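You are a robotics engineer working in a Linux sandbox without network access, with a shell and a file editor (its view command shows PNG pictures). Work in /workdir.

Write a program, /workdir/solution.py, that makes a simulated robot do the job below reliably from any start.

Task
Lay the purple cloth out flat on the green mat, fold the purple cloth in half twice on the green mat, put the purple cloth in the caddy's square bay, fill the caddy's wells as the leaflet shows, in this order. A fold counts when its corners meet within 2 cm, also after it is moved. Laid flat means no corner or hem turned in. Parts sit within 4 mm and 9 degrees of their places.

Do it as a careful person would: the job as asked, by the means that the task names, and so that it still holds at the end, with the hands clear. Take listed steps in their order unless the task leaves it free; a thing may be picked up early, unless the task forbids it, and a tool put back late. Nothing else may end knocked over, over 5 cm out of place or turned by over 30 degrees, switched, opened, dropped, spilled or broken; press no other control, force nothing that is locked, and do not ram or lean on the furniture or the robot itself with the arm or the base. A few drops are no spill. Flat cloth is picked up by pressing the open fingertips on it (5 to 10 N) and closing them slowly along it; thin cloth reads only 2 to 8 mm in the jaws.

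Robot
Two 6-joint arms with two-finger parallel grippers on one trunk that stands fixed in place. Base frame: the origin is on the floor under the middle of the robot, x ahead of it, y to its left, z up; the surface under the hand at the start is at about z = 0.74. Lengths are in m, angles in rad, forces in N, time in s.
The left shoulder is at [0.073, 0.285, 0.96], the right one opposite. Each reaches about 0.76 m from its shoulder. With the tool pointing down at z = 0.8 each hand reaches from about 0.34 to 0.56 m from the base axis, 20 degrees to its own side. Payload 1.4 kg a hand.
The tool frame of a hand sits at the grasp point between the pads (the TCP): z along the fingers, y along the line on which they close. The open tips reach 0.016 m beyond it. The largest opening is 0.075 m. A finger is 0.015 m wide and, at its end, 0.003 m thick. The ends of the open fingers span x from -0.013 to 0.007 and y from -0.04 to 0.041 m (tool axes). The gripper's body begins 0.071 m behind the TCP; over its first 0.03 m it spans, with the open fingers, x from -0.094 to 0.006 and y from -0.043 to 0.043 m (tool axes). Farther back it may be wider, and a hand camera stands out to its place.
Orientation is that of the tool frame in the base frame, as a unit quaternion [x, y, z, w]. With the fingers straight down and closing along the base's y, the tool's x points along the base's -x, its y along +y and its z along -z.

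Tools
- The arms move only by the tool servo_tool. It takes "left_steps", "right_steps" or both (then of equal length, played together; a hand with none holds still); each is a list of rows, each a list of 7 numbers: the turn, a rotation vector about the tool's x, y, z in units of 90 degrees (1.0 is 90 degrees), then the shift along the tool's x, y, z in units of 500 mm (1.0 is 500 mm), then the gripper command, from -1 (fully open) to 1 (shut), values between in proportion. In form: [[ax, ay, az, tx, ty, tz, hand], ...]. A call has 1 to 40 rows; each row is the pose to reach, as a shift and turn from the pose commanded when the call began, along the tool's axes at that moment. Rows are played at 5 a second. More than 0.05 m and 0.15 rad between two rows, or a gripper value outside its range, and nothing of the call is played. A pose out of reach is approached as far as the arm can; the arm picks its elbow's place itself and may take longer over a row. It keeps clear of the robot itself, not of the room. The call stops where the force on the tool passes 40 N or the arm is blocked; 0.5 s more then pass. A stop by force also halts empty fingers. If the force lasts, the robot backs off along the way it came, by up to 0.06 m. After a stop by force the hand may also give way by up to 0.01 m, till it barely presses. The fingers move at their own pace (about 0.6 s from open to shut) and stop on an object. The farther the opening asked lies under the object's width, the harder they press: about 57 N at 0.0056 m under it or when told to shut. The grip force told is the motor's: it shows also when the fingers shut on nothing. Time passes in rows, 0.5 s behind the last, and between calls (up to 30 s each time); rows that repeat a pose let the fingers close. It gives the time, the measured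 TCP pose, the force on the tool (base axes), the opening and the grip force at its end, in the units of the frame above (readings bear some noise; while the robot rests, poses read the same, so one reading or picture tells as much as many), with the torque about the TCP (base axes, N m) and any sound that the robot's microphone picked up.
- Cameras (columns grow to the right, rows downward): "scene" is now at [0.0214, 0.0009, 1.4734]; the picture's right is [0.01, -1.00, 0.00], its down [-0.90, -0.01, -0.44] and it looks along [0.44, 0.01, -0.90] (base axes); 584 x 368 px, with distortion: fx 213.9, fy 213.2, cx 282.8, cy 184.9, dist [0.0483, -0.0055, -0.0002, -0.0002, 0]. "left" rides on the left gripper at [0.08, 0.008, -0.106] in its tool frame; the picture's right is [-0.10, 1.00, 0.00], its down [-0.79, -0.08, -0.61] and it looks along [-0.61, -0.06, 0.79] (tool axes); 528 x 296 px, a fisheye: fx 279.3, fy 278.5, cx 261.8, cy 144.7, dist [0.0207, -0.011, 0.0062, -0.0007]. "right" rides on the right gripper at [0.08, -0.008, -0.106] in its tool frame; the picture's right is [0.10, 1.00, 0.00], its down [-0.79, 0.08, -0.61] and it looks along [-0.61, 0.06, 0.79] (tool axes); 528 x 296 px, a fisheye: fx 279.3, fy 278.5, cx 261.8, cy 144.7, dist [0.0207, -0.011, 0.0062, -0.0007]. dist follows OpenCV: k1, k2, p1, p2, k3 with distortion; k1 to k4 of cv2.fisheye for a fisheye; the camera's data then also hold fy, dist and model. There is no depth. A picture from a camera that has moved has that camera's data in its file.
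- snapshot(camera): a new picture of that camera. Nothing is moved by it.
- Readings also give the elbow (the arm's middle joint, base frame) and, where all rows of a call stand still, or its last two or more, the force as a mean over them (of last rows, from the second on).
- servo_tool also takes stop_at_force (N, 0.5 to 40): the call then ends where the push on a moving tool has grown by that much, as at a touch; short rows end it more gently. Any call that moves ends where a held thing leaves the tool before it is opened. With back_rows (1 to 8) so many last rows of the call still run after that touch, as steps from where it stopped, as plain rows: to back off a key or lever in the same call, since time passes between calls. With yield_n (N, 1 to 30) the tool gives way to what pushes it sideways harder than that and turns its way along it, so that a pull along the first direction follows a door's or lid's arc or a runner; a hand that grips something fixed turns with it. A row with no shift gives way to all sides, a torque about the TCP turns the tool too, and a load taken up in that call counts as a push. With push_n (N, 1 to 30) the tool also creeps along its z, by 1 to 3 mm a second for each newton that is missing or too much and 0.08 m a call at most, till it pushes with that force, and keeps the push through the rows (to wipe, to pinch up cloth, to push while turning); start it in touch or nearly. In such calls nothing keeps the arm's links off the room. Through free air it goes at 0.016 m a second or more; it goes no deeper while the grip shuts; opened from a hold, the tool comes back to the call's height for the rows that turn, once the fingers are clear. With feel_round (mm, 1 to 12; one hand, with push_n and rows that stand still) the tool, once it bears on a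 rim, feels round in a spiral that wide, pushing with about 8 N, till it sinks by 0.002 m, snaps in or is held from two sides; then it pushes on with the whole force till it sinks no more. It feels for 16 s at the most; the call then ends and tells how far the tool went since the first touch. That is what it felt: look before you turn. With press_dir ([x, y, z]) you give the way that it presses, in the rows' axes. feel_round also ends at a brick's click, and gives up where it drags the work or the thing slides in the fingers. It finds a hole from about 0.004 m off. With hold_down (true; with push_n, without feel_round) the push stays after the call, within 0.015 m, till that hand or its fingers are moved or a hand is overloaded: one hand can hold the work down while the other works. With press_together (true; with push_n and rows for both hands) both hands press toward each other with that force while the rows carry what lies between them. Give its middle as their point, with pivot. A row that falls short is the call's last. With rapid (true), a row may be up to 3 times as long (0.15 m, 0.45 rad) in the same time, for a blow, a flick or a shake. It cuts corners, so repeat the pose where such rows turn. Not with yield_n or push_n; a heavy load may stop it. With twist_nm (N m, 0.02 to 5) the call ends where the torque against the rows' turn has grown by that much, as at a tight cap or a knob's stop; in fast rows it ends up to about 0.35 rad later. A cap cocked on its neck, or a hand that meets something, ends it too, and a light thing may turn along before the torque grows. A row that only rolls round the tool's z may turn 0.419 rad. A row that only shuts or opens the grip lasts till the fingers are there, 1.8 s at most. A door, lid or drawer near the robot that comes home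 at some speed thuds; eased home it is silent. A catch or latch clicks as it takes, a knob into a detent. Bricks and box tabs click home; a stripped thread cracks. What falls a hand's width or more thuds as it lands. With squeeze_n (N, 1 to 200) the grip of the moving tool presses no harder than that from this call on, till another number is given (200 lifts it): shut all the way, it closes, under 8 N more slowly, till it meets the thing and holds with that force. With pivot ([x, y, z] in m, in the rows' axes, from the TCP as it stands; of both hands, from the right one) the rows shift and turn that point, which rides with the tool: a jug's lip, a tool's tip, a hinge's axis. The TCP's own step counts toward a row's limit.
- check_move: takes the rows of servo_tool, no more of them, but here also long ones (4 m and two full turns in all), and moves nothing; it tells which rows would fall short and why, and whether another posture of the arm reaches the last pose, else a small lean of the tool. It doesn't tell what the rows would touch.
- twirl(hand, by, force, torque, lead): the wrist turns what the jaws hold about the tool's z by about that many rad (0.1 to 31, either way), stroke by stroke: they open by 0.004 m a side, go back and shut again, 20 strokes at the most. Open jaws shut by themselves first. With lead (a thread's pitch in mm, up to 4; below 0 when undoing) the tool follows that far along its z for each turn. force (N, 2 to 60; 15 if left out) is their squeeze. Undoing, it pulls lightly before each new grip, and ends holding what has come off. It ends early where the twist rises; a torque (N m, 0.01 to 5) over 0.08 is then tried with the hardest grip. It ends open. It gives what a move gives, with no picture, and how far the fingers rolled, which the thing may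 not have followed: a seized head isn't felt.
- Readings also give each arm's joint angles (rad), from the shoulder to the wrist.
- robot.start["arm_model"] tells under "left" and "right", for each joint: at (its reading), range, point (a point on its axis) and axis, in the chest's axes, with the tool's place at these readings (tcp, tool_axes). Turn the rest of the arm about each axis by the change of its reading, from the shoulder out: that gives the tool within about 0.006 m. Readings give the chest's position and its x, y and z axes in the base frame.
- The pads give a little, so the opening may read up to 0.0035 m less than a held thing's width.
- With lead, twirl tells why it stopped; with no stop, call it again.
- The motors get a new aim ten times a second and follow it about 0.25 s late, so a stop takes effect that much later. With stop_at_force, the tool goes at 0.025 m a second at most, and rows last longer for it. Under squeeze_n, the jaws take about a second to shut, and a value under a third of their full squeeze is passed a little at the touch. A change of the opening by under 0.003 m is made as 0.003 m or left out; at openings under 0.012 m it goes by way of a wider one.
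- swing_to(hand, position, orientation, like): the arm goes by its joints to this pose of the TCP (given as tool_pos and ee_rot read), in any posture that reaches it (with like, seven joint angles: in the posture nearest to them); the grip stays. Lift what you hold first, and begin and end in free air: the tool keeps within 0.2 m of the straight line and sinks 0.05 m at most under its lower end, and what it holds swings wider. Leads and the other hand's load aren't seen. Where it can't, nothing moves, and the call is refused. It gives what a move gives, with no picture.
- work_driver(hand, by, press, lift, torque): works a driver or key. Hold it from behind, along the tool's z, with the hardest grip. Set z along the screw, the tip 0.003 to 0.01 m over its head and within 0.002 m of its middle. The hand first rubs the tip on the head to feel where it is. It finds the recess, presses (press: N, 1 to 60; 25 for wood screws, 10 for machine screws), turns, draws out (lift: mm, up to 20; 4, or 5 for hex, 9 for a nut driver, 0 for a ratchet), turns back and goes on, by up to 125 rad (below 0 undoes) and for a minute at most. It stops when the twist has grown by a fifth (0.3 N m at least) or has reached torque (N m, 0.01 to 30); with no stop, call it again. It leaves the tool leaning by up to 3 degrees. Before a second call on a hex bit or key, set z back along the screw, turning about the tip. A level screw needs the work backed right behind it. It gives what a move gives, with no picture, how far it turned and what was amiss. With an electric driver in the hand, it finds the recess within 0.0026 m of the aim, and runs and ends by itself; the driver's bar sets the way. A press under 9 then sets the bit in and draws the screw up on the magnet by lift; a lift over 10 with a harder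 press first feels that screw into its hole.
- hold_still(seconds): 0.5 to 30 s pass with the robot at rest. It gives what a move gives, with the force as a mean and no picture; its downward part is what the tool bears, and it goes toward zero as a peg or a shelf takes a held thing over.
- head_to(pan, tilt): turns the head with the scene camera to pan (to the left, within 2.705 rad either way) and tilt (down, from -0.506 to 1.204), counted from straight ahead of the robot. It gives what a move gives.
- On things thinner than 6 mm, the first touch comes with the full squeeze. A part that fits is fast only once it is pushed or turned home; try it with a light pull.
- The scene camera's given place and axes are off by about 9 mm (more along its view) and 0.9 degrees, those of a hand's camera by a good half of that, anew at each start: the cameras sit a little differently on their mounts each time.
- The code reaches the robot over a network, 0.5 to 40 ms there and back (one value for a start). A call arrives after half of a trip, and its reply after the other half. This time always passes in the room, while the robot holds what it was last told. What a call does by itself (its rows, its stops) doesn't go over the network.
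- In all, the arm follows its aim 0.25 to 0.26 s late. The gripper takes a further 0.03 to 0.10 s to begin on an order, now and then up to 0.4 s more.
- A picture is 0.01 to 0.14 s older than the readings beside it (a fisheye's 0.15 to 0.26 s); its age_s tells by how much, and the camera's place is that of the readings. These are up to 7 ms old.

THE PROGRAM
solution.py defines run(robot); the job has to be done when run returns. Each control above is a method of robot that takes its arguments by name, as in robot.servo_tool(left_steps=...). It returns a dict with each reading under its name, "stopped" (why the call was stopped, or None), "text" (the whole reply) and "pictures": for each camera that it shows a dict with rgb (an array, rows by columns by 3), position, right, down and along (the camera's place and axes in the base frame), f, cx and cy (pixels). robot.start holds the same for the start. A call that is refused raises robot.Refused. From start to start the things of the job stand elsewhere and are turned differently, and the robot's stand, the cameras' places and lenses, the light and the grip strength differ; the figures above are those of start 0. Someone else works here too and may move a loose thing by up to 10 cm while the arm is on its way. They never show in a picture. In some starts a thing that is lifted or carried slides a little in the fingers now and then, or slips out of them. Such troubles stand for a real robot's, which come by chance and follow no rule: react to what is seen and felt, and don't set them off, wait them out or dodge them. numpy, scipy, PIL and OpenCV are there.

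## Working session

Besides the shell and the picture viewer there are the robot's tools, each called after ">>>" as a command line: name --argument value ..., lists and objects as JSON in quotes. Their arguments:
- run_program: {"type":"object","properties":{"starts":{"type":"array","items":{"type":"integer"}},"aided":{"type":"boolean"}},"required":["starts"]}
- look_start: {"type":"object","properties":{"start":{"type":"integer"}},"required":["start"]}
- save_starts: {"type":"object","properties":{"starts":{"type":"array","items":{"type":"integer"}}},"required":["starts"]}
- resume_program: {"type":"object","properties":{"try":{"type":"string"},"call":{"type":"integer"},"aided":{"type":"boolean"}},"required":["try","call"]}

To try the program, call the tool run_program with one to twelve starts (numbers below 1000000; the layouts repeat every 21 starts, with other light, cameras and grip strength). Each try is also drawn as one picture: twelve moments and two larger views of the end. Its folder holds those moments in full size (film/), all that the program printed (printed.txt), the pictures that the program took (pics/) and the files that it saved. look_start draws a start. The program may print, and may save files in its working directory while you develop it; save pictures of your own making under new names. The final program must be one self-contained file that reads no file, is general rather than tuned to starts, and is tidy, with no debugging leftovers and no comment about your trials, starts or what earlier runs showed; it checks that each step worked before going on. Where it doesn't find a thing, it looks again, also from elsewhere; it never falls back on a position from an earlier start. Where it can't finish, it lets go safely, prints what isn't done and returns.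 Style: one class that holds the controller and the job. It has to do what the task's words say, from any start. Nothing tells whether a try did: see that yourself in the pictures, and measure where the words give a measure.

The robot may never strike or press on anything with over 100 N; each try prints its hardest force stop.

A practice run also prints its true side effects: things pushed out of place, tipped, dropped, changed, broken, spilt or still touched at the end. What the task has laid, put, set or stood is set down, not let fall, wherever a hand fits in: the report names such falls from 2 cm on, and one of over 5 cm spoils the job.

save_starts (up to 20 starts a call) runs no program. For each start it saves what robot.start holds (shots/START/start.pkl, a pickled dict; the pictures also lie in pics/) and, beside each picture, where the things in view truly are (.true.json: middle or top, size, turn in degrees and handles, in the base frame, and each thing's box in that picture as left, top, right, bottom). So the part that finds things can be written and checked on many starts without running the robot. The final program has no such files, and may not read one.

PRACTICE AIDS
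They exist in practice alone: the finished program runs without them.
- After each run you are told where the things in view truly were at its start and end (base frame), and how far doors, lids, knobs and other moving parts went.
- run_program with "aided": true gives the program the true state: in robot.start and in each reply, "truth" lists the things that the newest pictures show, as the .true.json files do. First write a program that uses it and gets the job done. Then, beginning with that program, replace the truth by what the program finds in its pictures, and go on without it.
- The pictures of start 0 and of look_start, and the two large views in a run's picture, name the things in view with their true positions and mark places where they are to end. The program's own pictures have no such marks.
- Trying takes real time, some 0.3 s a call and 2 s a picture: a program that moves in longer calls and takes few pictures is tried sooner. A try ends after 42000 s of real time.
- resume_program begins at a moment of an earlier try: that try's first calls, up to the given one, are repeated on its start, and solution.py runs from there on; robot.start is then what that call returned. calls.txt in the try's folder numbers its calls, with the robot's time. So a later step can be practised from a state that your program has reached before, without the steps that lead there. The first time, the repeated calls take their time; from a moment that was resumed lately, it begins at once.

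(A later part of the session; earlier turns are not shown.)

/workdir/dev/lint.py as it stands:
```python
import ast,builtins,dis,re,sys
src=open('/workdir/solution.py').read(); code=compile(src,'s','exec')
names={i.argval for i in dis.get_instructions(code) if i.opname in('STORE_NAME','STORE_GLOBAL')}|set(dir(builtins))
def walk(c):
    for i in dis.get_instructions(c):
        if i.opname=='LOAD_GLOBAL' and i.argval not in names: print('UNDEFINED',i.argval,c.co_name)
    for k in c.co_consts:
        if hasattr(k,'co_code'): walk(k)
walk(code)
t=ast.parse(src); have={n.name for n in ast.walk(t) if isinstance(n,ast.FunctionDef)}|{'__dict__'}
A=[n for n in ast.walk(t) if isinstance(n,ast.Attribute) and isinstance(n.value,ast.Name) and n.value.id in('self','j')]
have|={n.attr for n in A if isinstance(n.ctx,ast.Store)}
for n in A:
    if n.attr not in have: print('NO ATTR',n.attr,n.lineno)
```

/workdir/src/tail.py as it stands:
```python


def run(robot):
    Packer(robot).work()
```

>>> run_program --starts '[54,55,56,57,59,61,62,63,66,68]' --aided true

```text
start 54: the program ran to its end; ended at 395 s after 287 calls; force stops 0; side effects: none; picture: runs/143_start54/film.png
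truly, at the start (base frame, m): purple cloth middle [0.425, -0.22, 0.749], its own corners [[0.515, -0.279, 0.762], [0.247, -0.174, 0.766], [0.303, -0.184, 0.748], [0.593, -0.188, 0.743]], 43% lying open; green mat top [0.481, 0.069, 0.741], turned -91.0 degrees; caddy's square bay top [0.502, -0.41, 0.745], turned -91.0 degrees; wax tin middle [0.354, -0.432, 0.76], turned -89.0 degrees; chrome paste tin middle [0.328, -0.62, 0.76], turned 100.0 degrees; alloy polish bottle middle [0.352, -0.337, 0.782], turned -26.0 degrees; touch-up paint bottle middle [0.353, -0.501, 0.77], turned -58.0 degrees; visor spray bottle middle [0.258, -0.597, 0.785], turned 107.0 degrees; saddle soap bottle middle [0.259, -0.447, 0.78], turned 88.0 degrees; spoke brush middle [0.245, -0.385, 0.777], turned -16.0 degrees; caddy middle [0.501, -0.471, 0.755], turned -91.0 degrees
truly, at the end (base frame, m):

start 55: the program ran to its end; ended at 394 s after 301 calls; force stops 0; side effects: none; picture: runs/143_start55/film.png
truly, at the start (base frame, m): purple cloth middle [0.466, -0.228, 0.749], its own corners [[0.565, -0.271, 0.762], [0.284, -0.21, 0.766], [0.341, -0.211, 0.748], [0.628, -0.17, 0.744]], 42% lying open; green mat top [0.499, 0.062, 0.741], turned -82.0 degrees; caddy's square bay top [0.593, -0.408, 0.745], turned -82.0 degrees; wax tin middle [0.367, -0.499, 0.76], turned 136.0 degrees; chrome paste tin middle [0.439, -0.627, 0.76], turned 69.0 degrees; alloy polish bottle middle [0.345, -0.366, 0.782], turned -81.0 degrees; touch-up paint bottle middle [0.451, -0.516, 0.77], turned -21.0 degrees; visor spray bottle middle [0.41, -0.563, 0.785], turned -87.0 degrees; saddle soap bottle middle [0.43, -0.404, 0.78], turned 171.0 degrees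; spoke brush middle [0.334, -0.569, 0.777], turned 102.0 degrees
truly, at the end (base frame, m):

start 56: the program ran to its end; ended at 411 s after 301 calls; force stops 0; side effects: none; picture: runs/143_start56/film.png
truly, at the start (base frame, m): purple cloth middle [0.511, 0.047, 0.749], its own corners [[0.604, -0.008, 0.762], [0.332, 0.086, 0.766], [0.388, 0.079, 0.748], [0.678, 0.085, 0.743]], 43% lying open; green mat top [0.557, 0.338, 0.741], turned -89.0 degrees; caddy's square bay top [0.596, -0.14, 0.745], turned -89.0 degrees; wax tin middle [0.418, -0.08, 0.76], turned -17.0 degrees; chrome paste tin middle [0.442, -0.241, 0.76], turned 85.0 degrees; alloy polish bottle middle [0.447, -0.323, 0.782], turned -72.0 degrees; touch-up paint bottle middle [0.341, -0.212, 0.77], turned 87.0 degrees; visor spray bottle middle [0.353, -0.359, 0.785], turned 80.0 degrees; saddle soap bottle middle [0.401, -0.165, 0.78], turned -20.0 degrees; spoke brush middle [0.331, -0.023, 0.777], turned 53.0 degrees; caddy middle [0.597, -0.201, 0.755], turned -89.0 degrees
truly, at the end (base frame, m):

start 57: the program ran to its end; ended at 423 s after 326 calls; force stops 0; side effects: none; picture: runs/143_start57/film.png
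truly, at the start (base frame, m): purple cloth middle [0.52, 0.054, 0.749], its own corners [[0.604, -0.013, 0.762], [0.348, 0.118, 0.766], [0.402, 0.103, 0.748], [0.69, 0.069, 0.743]], 43% lying open; green mat top [0.606, 0.336, 0.741], turned -97.0 degrees; caddy's square bay top [0.577, -0.143, 0.745], turned -97.0 degrees; wax tin middle [0.334, -0.17, 0.76], turned -175.0 degrees; chrome paste tin middle [0.393, -0.343, 0.76], turned -31.0 degrees; alloy polish bottle middle [0.401, -0.262, 0.782], turned 119.0 degrees; touch-up paint bottle middle [0.326, -0.303, 0.77], turned -99.0 degrees; visor spray bottle middle [0.313, -0.243, 0.785], turned 140.0 degrees; saddle soap bottle middle [0.358, -0.074, 0.78], turned 42.0 degrees; spoke brush middle [0.417, -0.145, 0.777], turned -44.0 degrees; caddy middle [0.57, -0.203, 0.755], turned -97.0 degrees
truly, at the end (base frame, m):

start 59: the program ran to its end; ended at 412 s after 317 calls; force stops 0; side effects: none; picture: runs/143_start59/film.png
truly, at the start (base frame, m): purple cloth middle [0.489, 0.094, 0.749], its own corners [[0.573, 0.027, 0.762], [0.317, 0.157, 0.766], [0.371, 0.142, 0.748], [0.659, 0.109, 0.743]], 43% lying open; green mat top [0.574, 0.376, 0.741], turned -97.0 degrees; caddy's square bay top [0.547, -0.103, 0.745], turned -97.0 degrees; wax tin middle [0.394, -0.046, 0.76], turned 115.0 degrees; chrome paste tin middle [0.305, -0.215, 0.76], turned 105.0 degrees; alloy polish bottle middle [0.362, -0.145, 0.782], turned 16.0 degrees; touch-up paint bottle middle [0.297, -0.124, 0.77], turned 53.0 degrees; visor spray bottle middle [0.376, -0.301, 0.785], turned -156.0 degrees; saddle soap bottle middle [0.306, -0.041, 0.78], turned -69.0 degrees;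 spoke brush middle [0.387, -0.24, 0.777], turned -69.0 degrees; caddy middle [0.54, -0.163, 0.755], turned -97.0 degrees
truly, at the end (base frame, m):

start 61: the program ran to its end; ended at 269 s after 160 calls; force stops 0; side effects: none; picture: runs/143_start61/film.png
truly, at the start (base frame, m): purple cloth middle [0.477, 0.059, 0.749], its own corners [[0.584, 0.065, 0.762], [0.306, -0.009, 0.766], [0.357, 0.016, 0.748], [0.594, 0.184, 0.743]], 43% lying open; green mat top [0.352, 0.326, 0.741], turned -55.0 degrees; caddy's square bay top [0.651, -0.049, 0.745], turned -55.0 degrees; wax tin middle [0.549, -0.165, 0.76], turned -64.0 degrees; chrome paste tin middle [0.569, -0.356, 0.76], turned 127.0 degrees; alloy polish bottle middle [0.506, -0.255, 0.782], turned -2.0 degrees; touch-up paint bottle middle [0.423, -0.13, 0.77], turned 67.0 degrees; visor spray bottle middle [0.578, -0.227, 0.785], turned 84.0 degrees; saddle soap bottle middle [0.474, -0.201, 0.78], turned 53.0 degrees; spoke brush middle [0.474, -0.079, 0.777], turned 132.0 degrees
truly, at the end (base frame, m):

start 62: the program ran to its end; ended at 404 s after 303 calls; force stops 0; side effects: none; picture: runs/143_start62/film.png
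truly, at the start (base frame, m): purple cloth middle [0.516, -0.191, 0.749], its own corners [[0.617, -0.229, 0.762], [0.333, -0.183, 0.766], [0.389, -0.181, 0.748], [0.674, -0.124, 0.743]], 43% lying open; green mat top [0.511, 0.104, 0.741], turned -79.0 degrees; caddy's square bay top [0.631, -0.36, 0.745], turned -79.0 degrees; wax tin middle [0.493, -0.434, 0.76], turned -71.0 degrees; chrome paste tin middle [0.487, -0.528, 0.76], turned -114.0 degrees; alloy polish bottle middle [0.471, -0.35, 0.782], turned 72.0 degrees; touch-up paint bottle middle [0.429, -0.458, 0.77], turned 133.0 degrees; visor spray bottle middle [0.402, -0.535, 0.785], turned 51.0 degrees; saddle soap bottle middle [0.359, -0.311, 0.78], turned 93.0 degrees; spoke brush middle [0.479, -0.604, 0.777], turned 114.0 degrees; caddy middle [0.643, -0.42, 0.755], turned -79.0 degrees
truly, at the end (base frame, m):

start 63: the program ran to its end; ended at 388 s after 289 calls; force stops 0; side effects: none; picture: runs/143_start63/film.png
truly, at the start (base frame, m): purple cloth middle [0.394, -0.103, 0.749], its own corners [[0.497, -0.137, 0.762], [0.211, -0.103, 0.766], [0.267, -0.099, 0.748], [0.549, -0.03, 0.743]], 43% lying open; green mat top [0.376, 0.191, 0.741], turned -77.0 degrees; caddy's square bay top [0.517, -0.268, 0.745], turned -77.0 degrees; wax tin middle [0.316, -0.39, 0.76], turned 96.0 degrees; chrome paste tin middle [0.383, -0.455, 0.76], turned -109.0 degrees; alloy polish bottle middle [0.378, -0.337, 0.782], turned -143.0 degrees; touch-up paint bottle middle [0.245, -0.412, 0.77], turned -130.0 degrees; visor spray bottle middle [0.303, -0.475, 0.785], turned 6.0 degrees; saddle soap bottle middle [0.279, -0.329, 0.78], turned 141.0 degrees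; spoke brush middle [0.241, -0.201, 0.777], turned -31.0 degrees; caddy middle [0.531, -0.327, 0.755], turned -77.0 degrees
truly, at the end (base frame, m):

start 66: the program ran to its end; ended at 426 s after 314 calls; force stops 0; side effects: none; picture: runs/143_start66/film.png
truly, at the start (base frame, m): purple cloth middle [0.547, 0.027, 0.749], its own corners [[0.631, -0.041, 0.762], [0.375, 0.091, 0.766], [0.43, 0.075, 0.748], [0.718, 0.041, 0.743]], 43% lying open; green mat top [0.633, 0.309, 0.741], turned -97.0 degrees; caddy's square bay top [0.605, -0.17, 0.745], turned -97.0 degrees; wax tin middle [0.457, -0.186, 0.76], turned -97.0 degrees; chrome paste tin middle [0.376, -0.358, 0.76], turned -109.0 degrees; alloy polish bottle middle [0.419, -0.284, 0.782], turned -168.0 degrees; touch-up paint bottle middle [0.451, -0.083, 0.77], turned -45.0 degrees; visor spray bottle middle [0.367, -0.117, 0.785], turned 2.0 degrees; saddle soap bottle middle [0.354, -0.186, 0.78], turned 33.0 degrees; spoke brush middle [0.329, -0.271, 0.777], turned 82.0 degrees; caddy middle [0.598, -0.231, 0.755], turned -97.0 degrees
truly, at the end (base frame, m):

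start 68: the program ran to its end; ended at 163 s after 90 calls; force stops 0; side effects: none; picture: runs/143_start68/film.png
truly, at the start (base frame, m): purple cloth middle [0.496, 0.03, 0.749], its own corners [[0.598, -0.005, 0.762], [0.313, 0.033, 0.766], [0.369, 0.037, 0.748], [0.652, 0.101, 0.743]], 43% lying open; green mat top [0.483, 0.324, 0.741], turned -77.0 degrees; caddy's square bay top [0.617, -0.136, 0.745], turned -77.0 degrees; wax tin middle [0.435, -0.325, 0.76], turned 78.0 degrees; chrome paste tin middle [0.519, -0.397, 0.76], turned 119.0 degrees; alloy polish bottle middle [0.332, -0.085, 0.782], turned -128.0 degrees; touch-up paint bottle middle [0.457, -0.171, 0.77], turned 120.0 degrees; visor spray bottle middle [0.402, -0.161, 0.785], turned -155.0 degrees; saddle soap bottle middle [0.453, -0.089, 0.78], turned -150.0 degrees; spoke brush middle [0.43, -0.229, 0.777], turned -91.0 degrees
truly, at the end (base frame, m):
```

```bash
cd /workdir && cat > dev/t67.py <<'E'
import glob,sys
R=[]
for d in sorted(glob.glob('/workdir/runs/'+sys.argv[1])):
    o=[]
    for l in open(d+'/dbg.txt'):
        if l[0]=='{': R.append(dict(eval(l),s=d[-2:]))
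        elif not l.startswith(('cad','MARK')): o.append(l.strip())
    print(d[-2:],';'.join(o)[:int(sys.argv[2])])
for n in sorted({r['n'] for r in R}):
    print(n,'ins w2 dA/dD drift:',' | '.join('%d %.1f %s %d'%(r['ins'],r['w2'],'MISS' if r['zD']<-45 else '%d/%d'%(r['dA'],r['dD']),r['drift']) for r in sorted(R,key=lambda r:r['ins']) if r['n']==n))
E
python3 dev/t67.py '143_*' 500
```

```text
54 @75 open 0.99 s284;@102 A6/11 B2/5;@262 A-52/-36 B-5/-1;EXC Trouble('the fingers missed a layer of the cloth') ['experiment:2139', 'fold_second:1551', 'lift_layers:1569']
55 @74 open 0.99 s288;@100 A5/4 B3/1;!116  l:joint 4 at its en;@270 A15/-11 B-9/-8;EXC Trouble('the fingers missed a layer of the cloth') ['experiment:2139', 'fold_second:1551', 'lift_layers:1569']
56 @73 open 1.0 s293;@104 A-18/15 B3/11;@268 A-26/9 B-2/16;@296 A-8/20 B-4/16 D17/17 M25
57 @76 open 1.0 s294;@108 A5/8 B5/1;@292 A-36/-24 B-4/2;@321 A-10/19 B-6/1 D-32/-3 M32
59 @76 open 0.98 s286;@107 A17/12 B1/9;@286 A-47/-39 B2/10;@312 A4/44 B0/11 D-21/21 M44
61 !72  r:meet the robot's;an arm was held up while it carried the cloth;!73  r:meet the robot's;@80 open 0.65 s133 NOTFLAT;the left hand has no pose with enough room;@88 open 0.65 s133 NOTFLAT;a corner of the cloth is not where it was expected;@96 open 0.65 s133 NOTFLAT;the left hand has no pose with enough room;@104 open 0.65 s133 NOTFLAT;the left hand has no pose with enough room;the left hand has no pose with enough room;EXC Trouble('the cloth could not be laid flat') ['experiment:2134', 'lay_f
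62 @79 open 1.0 s294;@108 A4/12 B9/8;!166  l:joint 4 at its en;@274 A7/-6 B-10/-4;EXC Trouble('the fingers missed a layer of the cloth') ['experiment:2139', 'fold_second:1551', 'lift_layers:1569']
63 @76 open 0.99 s284;@103 A-10/14 B-4/12;!231  l:joint 4 at its en;@259 A-52/-28 B-3/0;EXC Trouble('the fingers missed a layer of the cloth') ['experiment:2139', 'fold_second:1551', 'lift_layers:1569']
66 @75 open 0.99 s294;@108 A2/11 B2/4;@283 A-24/-7 B-10/5;@309 ODD(168 207)0.78 A14/37 B-12/-1 D-13/5 M46
68 !58  r:meet the other ar;@80 open 0.99 s288;EXC Trouble('a corner of the cloth is not where it was expected') ['experiment:2134', 'take_near_hem:1498', 'corner_near:616']
P ins w2 dA/dD drift: -19 6.0 -8/-24 4 | -16 4.7 6/7 2 | -8 4.4 5/6 1 | -4 6.0 4/5 4 | -4 6.0 4/6 2 | -3 8.1 10/7 5 | 0 6.0 2/0 6 | 0 2.4 MISS 0 | 2 5.9 7/5 5 | 4 3.4 4/8 1 | 5 6.3 3/4 4 | 9 7.6 4/3 4 | 11 4.3 5/3 1 | 12 6.3 -1/9 -3 | 13 5.0 1/3 3 | 15 6.7 2/16 1
Q ins w2 dA/dD drift: -17 4.3 3/2 5 | -12 6.6 MISS 1 | -9 9.9 2/5 -3 | -8 6.3 0/0 9 | -1 9.5 6/4 9 | 0 6.2 8/14 0 | 0 6.9 1/4 -2 | 0 7.0 4/6 6 | 2 7.4 MISS 6 | 7 7.8 2/5 3 | 9 4.9 MISS -2 | 11 7.6 2/5 0 | 11 8.3 -3/4 3 | 11 8.9 -3/4 4 | 14 6.7 0/4 7 | 15 7.8 4/7 7
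R ins w2 dA/dD drift: -16 7.8 MISS 2 | -16 4.3 5/6 2 | -12 7.0 6/3 3 | -8 5.9 4/5 5 | -8 4.3 2/8 1 | -4 3.0 4/8 -3 | -3 7.7 3/6 2 | -3 4.3 4/7 0 | -1 5.2 6/9 1 | -1 6.9 2/23 10 | 2 5.4 5/11 -1 | 3 8.3 1/4 4 | 5 6.0 7/9 0 | 5 8.0 2/4 2 | 6 7.8 2/5 4 | 9 7.5 7/10 0
S ins w2 dA/dD drift: -10 8.5 4/6 0 | -7 3.4 5/7 -3 | -4 4.8 6/5 0 | -3 5.4 MISS 0 | -3 5.9 6/10 0 | -1 4.6 5/8 0 | -1 4.7 2/7 -2 | 0 4.3 3/8 -3 | 2 6.0 1/5 1 | 3 4.2 0/6 -2 | 5 6.9 1/22 0 | 8 8.4 0/9 -2 | 12 3.8 8/10 -5 | 12 6.8 5/7 0 | 13 4.8 1/8 2 | 16 6.8 0/10 0
```

```bash
cd /workdir && ls && wc -l src/* && cat mk.sh && cat src/p4_cloth.py
```

```text
__pycache__
d2.sh
d3.sh
dbg.sh
dd.sh
dev
mk.sh
pics
runs
shots
solution.py
src
start0
view
    96 src/p0_head.py
   257 src/p1_geo.py
   405 src/p2_vis.py
   349 src/p3_ctl.py
    98 src/p3z_world.py
   424 src/p4_cloth.py
   307 src/p5_parts.py
    32 src/p6_job.py
     4 src/tail.py
  1972 total
#!/bin/bash
# usage: mk.sh [experiment file]
cd /workdir
if [ -n "$1" ]; then cat src/p*.py dev/devtools.py "$@" > solution.py; else cat src/p*.py src/tail.py > solution.py; fi
python3 -m py_compile solution.py
python3 dev/lint.py

    # ---- Handling the cloth ------------------------------------------------------------
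    def survey_cloth(self):
        """The cloth's outline as the head sees it with the hands out of the way."""
        self.park()
        for pan in (0.0, 0.5, -0.5):
            shape = cloth_shape(self.scene(pan), self.mat, np.arange(-0.36, 0.36, 0.002),
                                np.arange(-0.72, 0.4, 0.002), CLOTH_Z)
            if shape is not None and shape.area > 0.005:
                return shape
        raise Trouble("the purple cloth is not to be seen")

    def hover(self, goals, opening, rise=0.06):
        """Brings the hands over their poses from above."""
        self.rise(*goals, z=0.86)
        self.swing({hand: self.reach(hand, at_height(tip, 0.9), axes) for hand, (tip, axes) in goals.items()},
                   dict.fromkeys(goals, opening))
        self.follow({hand: [(tip + rise * UP, axes)] for hand, (tip, axes) in goals.items()}, adapt=True)

    def touch_down(self, goals, force, clear):
        """Lines the fingertips up `clear` over their poses, and sets them down with this force."""
        above = {hand: (tip + clear * UP, axes) for hand, (tip, axes) in goals.items()}
        self.follow({hand: [pose] for hand, pose in above.items()}, 0.012)
        self.settle({hand: pose[0] for hand, pose in above.items()}, 0.002)
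        self.follow({hand: [pose] for hand, pose in goals.items()}, 0.01)
        if force:
            self.press(goals, force)

    def plan_bite(self, hand, edge, closing, depth, tilt, flipped, onward=(), best_lean=0.0):
        """The pose with one fingertip beside the cloth's edge and the other this deep on it, leaning only sideways.

        It is followed by poses for the `onward` stations (point, closing, tilt), which keep the pinched edge as level as they can.
        """
        options = []
        for lean, swivel, more in product(np.arange(-0.8, 0.81, 0.05), (0, 0.15, -0.15, 0.3, -0.3), (0, 0.2, 0.4) if onward else (0,)):
            axes = jaw_axes(closing + swivel, tilt, lean, flipped)
            inner = at_height(edge + depth * towards(closing), MAT_Z + 0.005 * abs(axes[2, 0]) + np.tan(tilt) * (depth + OUTSIDE) / 2)
            poses = [(inner - (depth + OUTSIDE) / 2 * towards(closing + swivel), axes)]
            poses += [(point, about_z(way) @ about_y(tilt - tilted) @ jaw_axes(swivel, tilt, lean * (1 + share), flipped))
                      for (point, way, tilted), share in zip(onward, np.linspace(0, more, len(onward)))]
            options.append((abs(lean - best_lean) + 1.5 * (abs(swivel) + more), poses))
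        return self.choose(hand, options, (depth + OUTSIDE) / np.cos(tilt))[0]

    def bite(self, goals, closing, lead=0.012):
        """Pins the cloth with the inner fingertips and slowly brings the outer ones up to them. Gives the pinned spots.

        The soft arms are led into the cloth by `lead`, so that the outer fingertips slide and the inner ones stay.
        """
        self.touch_down(goals, 7.0, 0.018)
        pinned = {}
        for _ in range(3):
            shares = np.r_[np.linspace(0, 1, 2 + int(max(map(self.width, goals)) / 0.007)), 1]
            commands = {}
            for hand in goals:
                tip, axes = self.pose(hand)
                slide = self.width(hand) / 2 * axes[:, 1] * np.sign(axes[:, 1] @ towards(closing))
                pinned.setdefault(hand, tip + slide)
                point, axes, _ = forward(hand, self.command[hand])
                commands[hand] = [inverse(hand, (point + share * slide * [1, 1, 0] + lead * towards(closing), axes))[0] for share in shares]
            if self.play(commands, {hand: self.width(hand) * (1 - shares) for hand in goals}, squeeze_n=200):
                break
            self.opening.update({hand: self.width(hand) for hand in goals})
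            self.press(goals)
        return pinned

    def left_behind(self, hand, edge, closing, depth):
        """Whether a layer of the cloth still lies on the mat between `edge` and this depth."""
        view = self.look(hand)
        pixels = project(view, grid((*edge[:2], closing), np.linspace(depth / 2, depth, 8), np.linspace(-0.008, 0.008, 5), CLOTH_Z))
        return (sample(view.purple, pixels) * (1 - sample(view.hidden, pixels, 1))).mean() > 0.4

    def holds_cloth(self, hand):
        return self.opening[hand] == 0 and self.width(hand) > 0.0008

    def carry(self, routes, step=0.02):
        done = self.follow(routes, step, adapt=True)
        if not all(self.holds_cloth(hand) for hand in routes):
            raise Trouble("the cloth slipped out of the fingers")
        if not done:
            raise Trouble("an arm was held up while it carried the cloth")

    def put_down_cloth(self):
        """Lays whatever the hands still hold of the cloth out on the mat and lets go."""
        holding = [hand for hand in SIDE if self.holds_cloth(hand)]
        empty = [hand for hand in SIDE if hand not in holding]
        if empty:
            self.grip({hand: max(0.03, self.opening[hand]) for hand in empty})
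            self.park(*empty)
        if holding:
            routes = {}
            for hand in holding:
                tip, axes = self.pose(hand)
                y = 0.12 * SIDE[hand] * (len(holding) - 1)
                stops = [[0.1, y, tip[2]], [-0.12, y, 0.765]] if tip[2] > 0.82 else [local(at_height(tip, 0.76), self.sheet)]
                routes[hand] = [(place(stop, self.sheet), axes) for stop in stops]
            self.follow(routes, 0.02, adapt=True)
            self.grip({hand: 0.03 for hand in holding}, 3)
            self.park(*holding)

    @contextmanager
    def handling_cloth(self):
        """Frees the hands if the step within fails, so that another can be tried."""
        try:
            yield
        except Trouble as trouble:
            D(trouble)
            self.put_down_cloth()

    # ---- Laying the cloth flat ---------------------------------------------------------
    def touchdown(self, sheet):
        """The farthest place (x and y in `sheet`) from which the hands can start to draw the hanging cloth down."""
        spots = np.array(list(product(np.arange(0, 0.221, 0.005), (0, -0.02, -0.04, 0.02, 0.04), [0])))
        fine = local(place(spots, sheet), self.mat)[:, 0] < np.where(spots[:, 1] < 0, 0.19, 0.235)
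        for hand, side in SIDE.items():
            fine &= np.linalg.norm((place(spots + [0.018, 0.138 * side, 0], sheet) - arm_base(hand))[:, :2], axis=1) < 0.775
        return spots[np.argmax(fine + np.minimum(spots[:, 0], 0.19) + 0.1 * spots[:, 0] - 0.3 * np.abs(spots[:, 1])), :2]

    def best_place(self, half, strains):
        """The frame on the mat, for a cloth of these half sides, at which the strains that it gives are least."""
        frames = [np.r_[place([x, y, 0], self.mat)[:2], self.mat[2] + yaw]
                  for x, y, yaw in product(np.linspace(-0.11, 0.11, 21), np.linspace(-0.055, 0.055, 11), np.linspace(-0.3, 0.3, 7))
                  if (np.abs(about_z(yaw)[:2, :2]) @ half + np.abs([x, y])).max() < MAT_HALF - 0.0145]
        return min(frames, key=lambda frame: np.sum(np.maximum(strains(frame), 0) ** 2) + 0.05 * np.sum((frame - self.mat) ** 2))

    def sheet_strains(self, frame):
        """What makes it hard for the arms to lay the open cloth here, and to take it up again."""
        near = {hand: place([-0.15, 0.15 * side, 0], frame) for hand, side in SIDE.items()}
        run_up, aside = self.touchdown(frame)
        return [0.21 - run_up, 8 * (0.17 - run_up), 0.5 * abs(aside), distance("right", near["right"]) - 0.48,
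                *(weight * (least - point[0]) for point in near.values() for weight, least in ((0.4, 0.3), (8, 0.2)))]

    def strip_strains(self, frame):
        """What makes it hard for the arms to lay the cloth here in the first fold, and to fold it again."""
        start = place([[-STRIP_START, -0.15, 0], [-STRIP_START, 0.15, 0]], frame)
        return [10 * (0.195 - start[:, 0].min()), 5 * (-0.24 - local(start, self.mat)[:, 0].min()),
                2 * (distance("left", place([0, -0.14, 0], frame)) - 0.43), distance("right", place([0, -0.14, 0], frame)) - 0.55]

    def lies_open(self, shape):
        """Whether the cloth lies in one layer, with its near hem stretched out."""
        seen = cloth_box(shape, self.sheet[2])[2]
        return shape.area > 0.82 * CLOTH_SIDE ** 2 and np.linalg.norm(seen[1] - seen[0]) > 0.9 * CLOTH_SIDE

    def lies_flat(self, shape):
        corners = cloth_box(shape, self.sheet[2])[2]
        sides = np.linalg.norm(corners - np.roll(corners, 1, 0), axis=1)
        diagonals = np.linalg.norm(corners[:2] - corners[2:], axis=1) / np.sqrt(2)
        # A corner under the robot's shoulder plate is seen cut off.
        least = 0.915 if corners[:, 0].min() > 0.195 else 0.88
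        return (min(*sides, *diagonals) > least * CLOTH_SIDE and shape.area > 0.9 * CLOTH_SIDE ** 2
                and np.abs(local(corners, self.mat)[:, :2]).max() < MAT_HALF)

    def draw_away(self, shape):
        """Pulls the open cloth by a far corner till the near one is clear of the robot's body. Gives its outline."""
        for _ in range(2):
            sheet, _, seen = cloth_box(shape, self.sheet[2])
            side, near, far = min((1, seen[1], seen[2]), (-1, seen[0], seen[3]), key=lambda entry: entry[1][0])
            lacking = np.interp(abs(near[1]), *NEAREST_CORNER) - near[0]
            if lacking < 0:
                break
            edge, closing = far + 0.012 * unit(near - far), sheet[2] - side * np.pi / 2
            hand, shift = min(SIDE, key=lambda hand: distance(hand, edge)), min(lacking + 0.035, 0.085) * towards(sheet[2] - 0.1 * side)
            goal = {hand: self.plan_bite(hand, edge, closing, CORNER_BITE, 0.1, better_flipped(hand, (edge, closing)))[0]}
            self.hover(goal, CORNER_BITE + OUTSIDE)
            pinned, axes = self.bite(goal, closing)[hand], goal[hand][1]
            self.carry({hand: [(pinned + 0.015 * UP, axes), (pinned + 0.008 * UP + shift, axes)]}, 0.012)
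            self.grip({hand: 0.025}, 2)
            shape = self.survey_cloth()
        return shape

    def choose_hem(self, shape):
        """The corners, for the right and the left hand, that most likely end one free hem."""
        options = []
        for pair in combinations(shape.corners, 2):
            right, left = sorted(pair, key=lambda corner: corner.point @ towards(self.mat[2] + 2.0))
            length = np.linalg.norm(right.point - left.point)
            if abs(length / CLOTH_SIDE - 0.96) < 0.1 and max(distance("right", right.point), distance("left", left.point)) < 0.72:
                shadow = hem_shadow(shape.view, right.point, left.point)
                height = RAISED_Z if shadow > 0.28 else CLOTH_Z
                options.append((shadow - 2 * (right.share + left.share),
                                {"right": corner_at(right, height), "left": corner_at(left, height)}))
        if not options:
            raise Trouble("no free hem of the cloth is to be seen")
        return max(options, key=lambda option: option[0])[1]

    def inspect_corner(self, hand, corner):
        """The corner as the hand sees it from over the cloth, where it stands out against the table."""
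        sight = towards(heading(corner.point - corner.eye)) + 0.7 * corner.outward
        roll = np.clip(wrap(heading(sight) - bearing(hand, corner.point)), -1.4, 1.4)
        self.rise(hand)
        self.swing({hand: self.viewpoint(hand, corner.point, 0.24, roll)}, {hand: FULL_OPENING})
        return corner_near(self.look(hand), corner.point, corner.outward).point

    def plan_scoop(self, hand, point, inward, flipped):
        """The fingertips' way for slipping one finger under a raised corner."""
        options = []
        for swivel, tilt, lean, flip in product((0, -0.25, -0.5, 0.25), (0.7, 0.55, 0.85, 1.0), np.arange(-0.6, 0.61, 0.15), (0, 1)):
            way, end = towards(inward + swivel), point + 0.025 * towards(inward)
            axes = jaw_axes(inward + swivel, tilt, lean, flip)
            middle = 0.015 * axes[:, 1] * np.sign(axes[:, 1] @ way)
            poses = [(end - back * way + lift * UP + middle, axes) for back, lift in
                     ((0.036, 0.012), (0.036, -0.013), (0.008, -0.013), (0.006, 0.001))]
            room = self.clearance(poses[1], 0.03)[1]
            options.append((np.hypot(swivel, tilt - 0.7) + 2.5 * abs(lean) + 60 * max(0.015 - room, 0) + (flip != flipped), poses, flip))
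        return self.choose(hand, options, 0.03, room=(-1, 0.002))

    def plan_nip(self, hand, tip, closing, flipped):
        """The most upright pose in which the hand can come down on `tip`."""
        options = []
        for swivel, lean, aside, flip in product((0, 0.2, -0.2, 0.4, -0.4), np.arange(0, 1.1, 0.05), (0, 0.5, -0.5, 1, -1), (0, 1)):
            axes = turn(lean * towards(bearing(hand, tip) + aside - np.pi / 2)) @ jaw_axes(closing + swivel, 0, 0, flip)
            options.append((abs(swivel) + lean + abs(axes[2, 1]) + 0.3 * (flip != flipped), [(tip, axes), (tip + 0.05 * UP, axes)], flip))
        return self.choose(hand, options, 0.04)

    def scoop_corner(self, hand, poses):
        """Slips one finger under a corner that lies on other layers, and shuts the other on it."""
        self.hover({hand: poses[0]}, 0.03, rise=0.03)
        self.look(hand)
        self.follow({hand: poses[:1]}, 0.012)
        self.settle({hand: poses[0][0]}, 0.002)
        self.follow({hand: poses[1:]}, 0.006)
        self.grip({hand: 0.0}, 4, squeeze_n=200)

    def nip_corner(self, hand, pose, raised):
        """Takes a corner from above, with the fingers centred on the cloth's tip if that stands up."""
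        tip, axes = pose
        self.hover({hand: pose}, 0.042)
        view, offsets = self.look(hand), np.outer(np.arange(-0.03, 0.031, 0.001), unit(axes[:, 1] * [1, 1, 0]))
        across = sample(view.purple, project(view, tip + 0.01 * UP + offsets))
        if across.sum() < 6:
            raise Trouble("a corner of the cloth is not where it was expected")
        tip = tip + raised * across @ offsets / across.sum()
        self.touch_down({hand: (tip, axes)}, 0 if raised else 7.0, 0.028)
        self.grip({hand: 0.0}, 4, squeeze_n=200)

    def take_corner(self, hand, corner, facing):
        """Takes hold of a hem's corner. Gives the fingertips' offset from it, their spot on the hem and the hand's flip."""
        inward, closing, drawn_in = {"left": (-1.2, 0.2, 0.024), "right": (0.7, 0.5, -0.01)}[hand]
        point = self.inspect_corner(hand, corner)
        raised = point[2] > CLOTH_Z + 0.005
        flipped = better_flipped(hand, (point, facing + closing), (place([-0.13, 0.14 * SIDE[hand], 0], self.sheet), self.sheet[2]))
        if raised and hand == "right":
            with suppress(Trouble):
                poses, flipped = self.plan_scoop(hand, point, facing + closing, flipped)
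                self.scoop_corner(hand, poses)
                offset = self.pose(hand)[0] - point
        if not self.holds_cloth(hand):
            offset = (0.012 if raised else 0.017) * towards(facing + inward)
            tip = at_height(point + offset, RAISED_Z - 0.016 if raised else MAT_Z)
            poses, flipped = self.plan_nip(hand, tip, facing + closing, flipped)
            self.nip_corner(hand, poses[0], raised)
        if not self.holds_cloth(hand):
            raise Trouble(f"the {hand} hand missed its corner of the cloth")
        return offset, hem_spot(hand, offset + drawn_in * towards(facing), facing), flipped

    def carry_hem(self, hold, frame, stations, slack=-0.001):
        """Carries the hem's middle through stations: x and z in `frame`, the hands' tilt, and y if it is not 0."""
        routes = {hand: [(place([x, sum(y) - slack * SIDE[hand], z] + spot, frame), jaw_axes(frame[2], tilt, SPLAY * SIDE[hand], flipped))
                         for x, z, tilt, *y in stations] for hand, (spot, flipped) in hold.items()}
        self.carry(routes)
        return {hand: route[-1][0] for hand, route in routes.items()}

    def make_room(self, pivot):
        """Leans the left hand, and swings its corner about the hem's other end, till the right arm can pass."""
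        tip, axes = self.pose("left")
        line = towards(bearing("right", pivot))
        share = np.clip((0.21 - (tip - pivot) @ np.cross(UP, line)) / 0.08, 0, 1)
        if share > 0.2:
            goal = at_height(pivot + about_z(-0.16 * share) @ (tip - pivot) * 0.98, tip[2] + 0.03)
            self.carry({"left": [(tip + 0.025 * UP, axes), (goal, turn(-0.4 * share * line) @ axes)]})

    def take_free_hem(self, hem):
        """Takes the crumpled cloth by the ends of one hem. Gives how the hands hold it, and the hem's frame."""
        facing, hold, corners = heading(hem["left"].point - hem["right"].point) - np.pi / 2, {}, {}
        for hand in SIDE:
            offset, *hold[hand] = self.take_corner(hand, hem[hand], facing)
            if hand == "left":
                self.make_room(hem["right"].point)
            corners[hand] = self.pose(hand)[0] - offset
        return hold, hem_frame(corners)

    def take_near_hem(self, shape):
        """Takes the open cloth by its near corners. Gives how the hands hold it, and the hem's frame."""
        seen = cloth_box(self.draw_away(shape), self.sheet[2])[2]
        corners = {"right": seen[0], "left": seen[1]}
        facing = hem_frame(corners)[2]
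        flips = {hand: better_flipped(hand, (corners[hand], facing)) for hand in SIDE}

        def bites():
            return {hand: self.plan_bite(hand, corners[hand] - 0.011 * towards(facing + side * np.pi / 2),
                                         facing, CORNER_BITE, 0.1, flips[hand], best_lean=SPLAY * side)[0] for hand, side in SIDE.items()}

        self.hover(bites(), CORNER_BITE + OUTSIDE)
        corners = {hand: corner_near(self.look(hand), corners[hand], towards(facing + side * 0.75 * np.pi)).point
                   for hand, side in SIDE.items()}
        pinned = self.bite(bites(), facing)
        return {hand: (hem_spot(hand, pinned[hand] - corners[hand], facing) - [0.008, 0, 0], flips[hand]) for hand in SIDE}, hem_frame(corners)

    def spread(self, hold, start):
        """Lifts the cloth by one hem till it hangs open, and draws it down onto the mat."""
        sheet = self.sheet
        start[2] = sheet[2] + wrap(start[2] - sheet[2])
        for gone, turned, z, tilt in ((0.15, 0.15, 0.86, 0.1), (0.5, 0.55, 0.97, 0.4), (1, 1, 1.07, 0.4)):
            self.carry_hem(hold, start + (sheet - start) * [gone, gone, turned], [(0, z, tilt)], 0.005)
        run_up, aside = self.touchdown(sheet)
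        self.carry_hem(hold, sheet, [(run_up, 1.045, 0.8, aside)])
        self.reply = self.robot.hold_still(seconds=1.0)
        tips = self.carry_hem(hold, sheet, [(run_up - share * (run_up + 0.146), z, 0.8 - 0.4 * share, aside * max(1 - share / 0.8, 0))
                                            for share, z in ((0.3, 0.995), (0.57, 0.94), (0.79, 0.87), (0.92, 0.81), (1, 0.753))])
        self.settle({hand: tip + 0.008 * SIDE[hand] * towards(sheet[2] + np.pi / 2) for hand, tip in tips.items()}, 0.003, 1)
        self.grip({hand: 0.03 for hand in SIDE}, 3)

    # ---- Folding and stowing -----------------------------------------------------------
    def fold_first(self, hold, start):
        """Lifts the near hem, lays the hanging cloth down from its other hem and brings the hems together."""
        strip = self.best_place([0.085, 0.155], self.strip_strains)
        frame = np.r_[place([-STRIP_START, 0, 0], strip)[:2], strip[2]]
        self.carry_hem(hold, start, [(0, 0.8, 0.3)], 0.003)
        self.carry_hem(hold, frame, [(0.11, 1.05, 0.3), (0, 1.045, 0.3)])
        self.reply = self.robot.hold_still(seconds=1.0)
        self.carry_hem(hold, frame, [(0.115, 0.99, 0.2), (0.225, 0.935, 0.2), (0.235, 0.89, 0.2), (0.17, 0.86, 0.3)])
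        hem = hem_frame({hand: corner_near(self.look(hand), place([0.08, 0.15 * side, CLOTH_Z], frame),
                                           towards(frame[2] + side * 0.75 * np.pi), 0.07).point for hand, side in SIDE.items()})
        # Wide jaws hold a pleat, which unrolls towards the robot when they open.
        hold = {hand: (spot + [np.interp(self.width(hand), (0.003, 0.0043), (0, 0.01)), 0.009, 0], flipped)
                for hand, (spot, flipped) in hold.items()}
        self.settle(self.carry_hem(hold, hem, [(0.068, 0.818, 0.4), (0.025, 0.778, 0.4), (0, 0.758, 0.4)]), 0.002, 2)
        self.grip({hand: 0.025 for hand in SIDE}, 2)
        self.folds = 1

    def fold_second(self, shape):
        """Takes both layers at the strip's right end and lays them over onto its left end."""
        hand, (strip, _, seen) = "left", cloth_box(shape, self.mat[2])
        closing = strip[2] + np.pi / 2
        flipped = better_flipped(hand, ((seen[0] + seen[3]) / 2, closing), ((seen[1] + seen[2]) / 2, closing))
        ends = []
        for corner, side in ((seen[1], 1), (seen[0], -1)):
            self.hover({hand: (corner - 0.005 * towards(strip[2]), jaw_axes(closing, 0, 0, flipped))}, STRIP_BITE + OUTSIDE, rise=0.08)
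            ends.append(outer_corner(self.look(hand), at_height(corner, 0.747), strip[2], side))
        way = unit(ends[0] - ends[1])
        closing, edge = heading(way), ends[1] + 0.058 * np.cross(way, UP)
        start = self.bite({hand: self.plan_bite(hand, edge, closing, STRIP_BITE, 0.1, flipped)[0]}, closing, 0.021)[hand]
        span = ends[0] - ends[1] + (0.008 - 2 * (start - edge) @ way) * way - 0.003 * np.cross(way, UP)
        route = [(start + share * span + height * UP, jaw_axes(closing, tilt, 0, flipped)) for share, height, tilt in
                 ((0, 0.008, 0.1), (0.08, 0.065, 0.1), (0.31, 0.118, -0.05), (0.55, 0.134, -0.4),
                  (0.8, 0.1, -0.85), (0.97, 0.052, -1.1), (1.04, 0.018, -1.1))]
        self.lift_layers(hand, route[:3], edge, closing, 0.024)
        self.carry({hand: route[3:]})
        self.settle({hand: route[-1][0]}, 0.002, 2)
        self.slip_out(hand)
        self.folds = 2

    def slip_out(self, hand):
        """Lets go of the cloth and draws the fingers back along themselves."""
        self.grip({hand: 0.03}, 3)
        tip, axes = self.pose(hand)
        self.follow({hand: [(tip - 0.04 * axes[:, 2], axes)]}, 0.015, adapt=True)

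    def lift_layers(self, hand, route, edge, closing, depth):
        """Lifts the pinched layers along `route`, and lays them back if one of them stays on the mat."""
        self.carry({hand: route[1:]})
        if self.left_behind(hand, edge, closing, depth):
            self.carry({hand: route[-2::-1]})
            self.grip({hand: 0.03}, 3)
            raise Trouble("the fingers missed a layer of the cloth")

    def stow(self, shape):
        """Draws the folded cloth by its closed edge into the bay, or first to where the right hand reaches it."""
        stack, size, _ = cloth_box(shape, self.mat[2])
        edge = place([0, -size[1] / 2, STACK_Z], stack)
        hand = "right" if distance("right", edge) < 0.63 else "left"
        self.swing({hand: self.viewpoint(hand, edge, 0.28)}, {hand: FULL_OPENING})
        seen = cloth_box(cloth_near(self.look(hand), at_height(stack, STACK_Z), 0.15), stack[2])[2]
        edge, closing = seen[0] + (0.5 + STOW_ASIDE / 0.15) * (seen[3] - seen[0]), heading(seen[3] - seen[0]) + np.pi / 2
        bay = np.r_[place(at_height(BAY_MIDDLE + [STOW_ASIDE, 0], 0), self.caddy)[:2], self.caddy[2]]
        start = local(edge + STACK_BITE * towards(closing), bay)
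        if hand == "left":
            track, heights = towing_track(start, closing - bay[2], [-0.07, 0.225], 0), ((0.225, 0.26), (0.76, 0.768))
        else:
            track = towing_track(start, closing - bay[2], [0, STACK_BITE - 0.089], 0.5 * (distance(hand, bay) < 0.6))
            heights = (-0.055, -0.025, 0.04, 0.14, 0.26), (0.77, 0.786, 0.8, 0.8, 0.772)
        onward = [(place([x, y, np.interp(y, *heights)], bay), bay[2] + trailing, STACK_TILT + 0.1) for x, y, trailing in track]
        pose, *route = self.plan_bite(hand, edge, closing, STACK_BITE, STACK_TILT, better_flipped(hand, (edge, closing), onward[-1][:2]), onward)
        self.hover({hand: pose}, (STACK_BITE + OUTSIDE) / np.cos(STACK_TILT))
        pinned = self.bite({hand: pose}, closing)[hand]
        self.carry({hand: [(at_height(pinned, 0.765), pose[1])] + route}, 0.015)
        self.settle({hand: route[-1][0]}, 0.003, 1)
        self.slip_out(hand)

    def looks_folded(self, shape):
        """Whether the outline is that of the cloth after the folds that were made."""
        size = cloth_box(shape, self.mat[2])[1]
        return (self.folds > 0 and np.abs(size - [0.165, 0.3 if self.folds == 1 else 0.165]).max() < 0.035
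                and shape.area > 0.8 * size.prod())

    def lay_flat(self):
        """Spreads the cloth till it is seen to lie flat on the mat. Gives its outline."""
        for _ in range(7):
            shape = self.survey_cloth()
            if self.lies_flat(shape):
                return shape
            with self.handling_cloth():
                self.spread(*self.take_near_hem(shape) if self.lies_open(shape) else self.take_free_hem(self.choose_hem(shape)))
        raise Trouble("the cloth could not be laid flat")

    def pack_cloth(self):
        """Lays, folds and stows the cloth, each time going on from the state in which it is seen."""
        shape = self.lay_flat()
        for _ in range(10):
            if not self.looks_folded(shape):
                self.folds = 0
                if not self.lies_open(shape):
                    shape = self.lay_flat()
            with self.handling_cloth():
                if self.folds == 0:
                    self.fold_first(*self.take_near_hem(shape))
                elif self.folds == 1:
                    self.fold_second(shape)
                elif local(shape.middle, self.caddy)[1] > CADDY_HALF[1]:
                    self.stow(shape)
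                else:
                    return shape
            shape = self.survey_cloth()
        raise Trouble("the cloth could not be folded and stowed")
```

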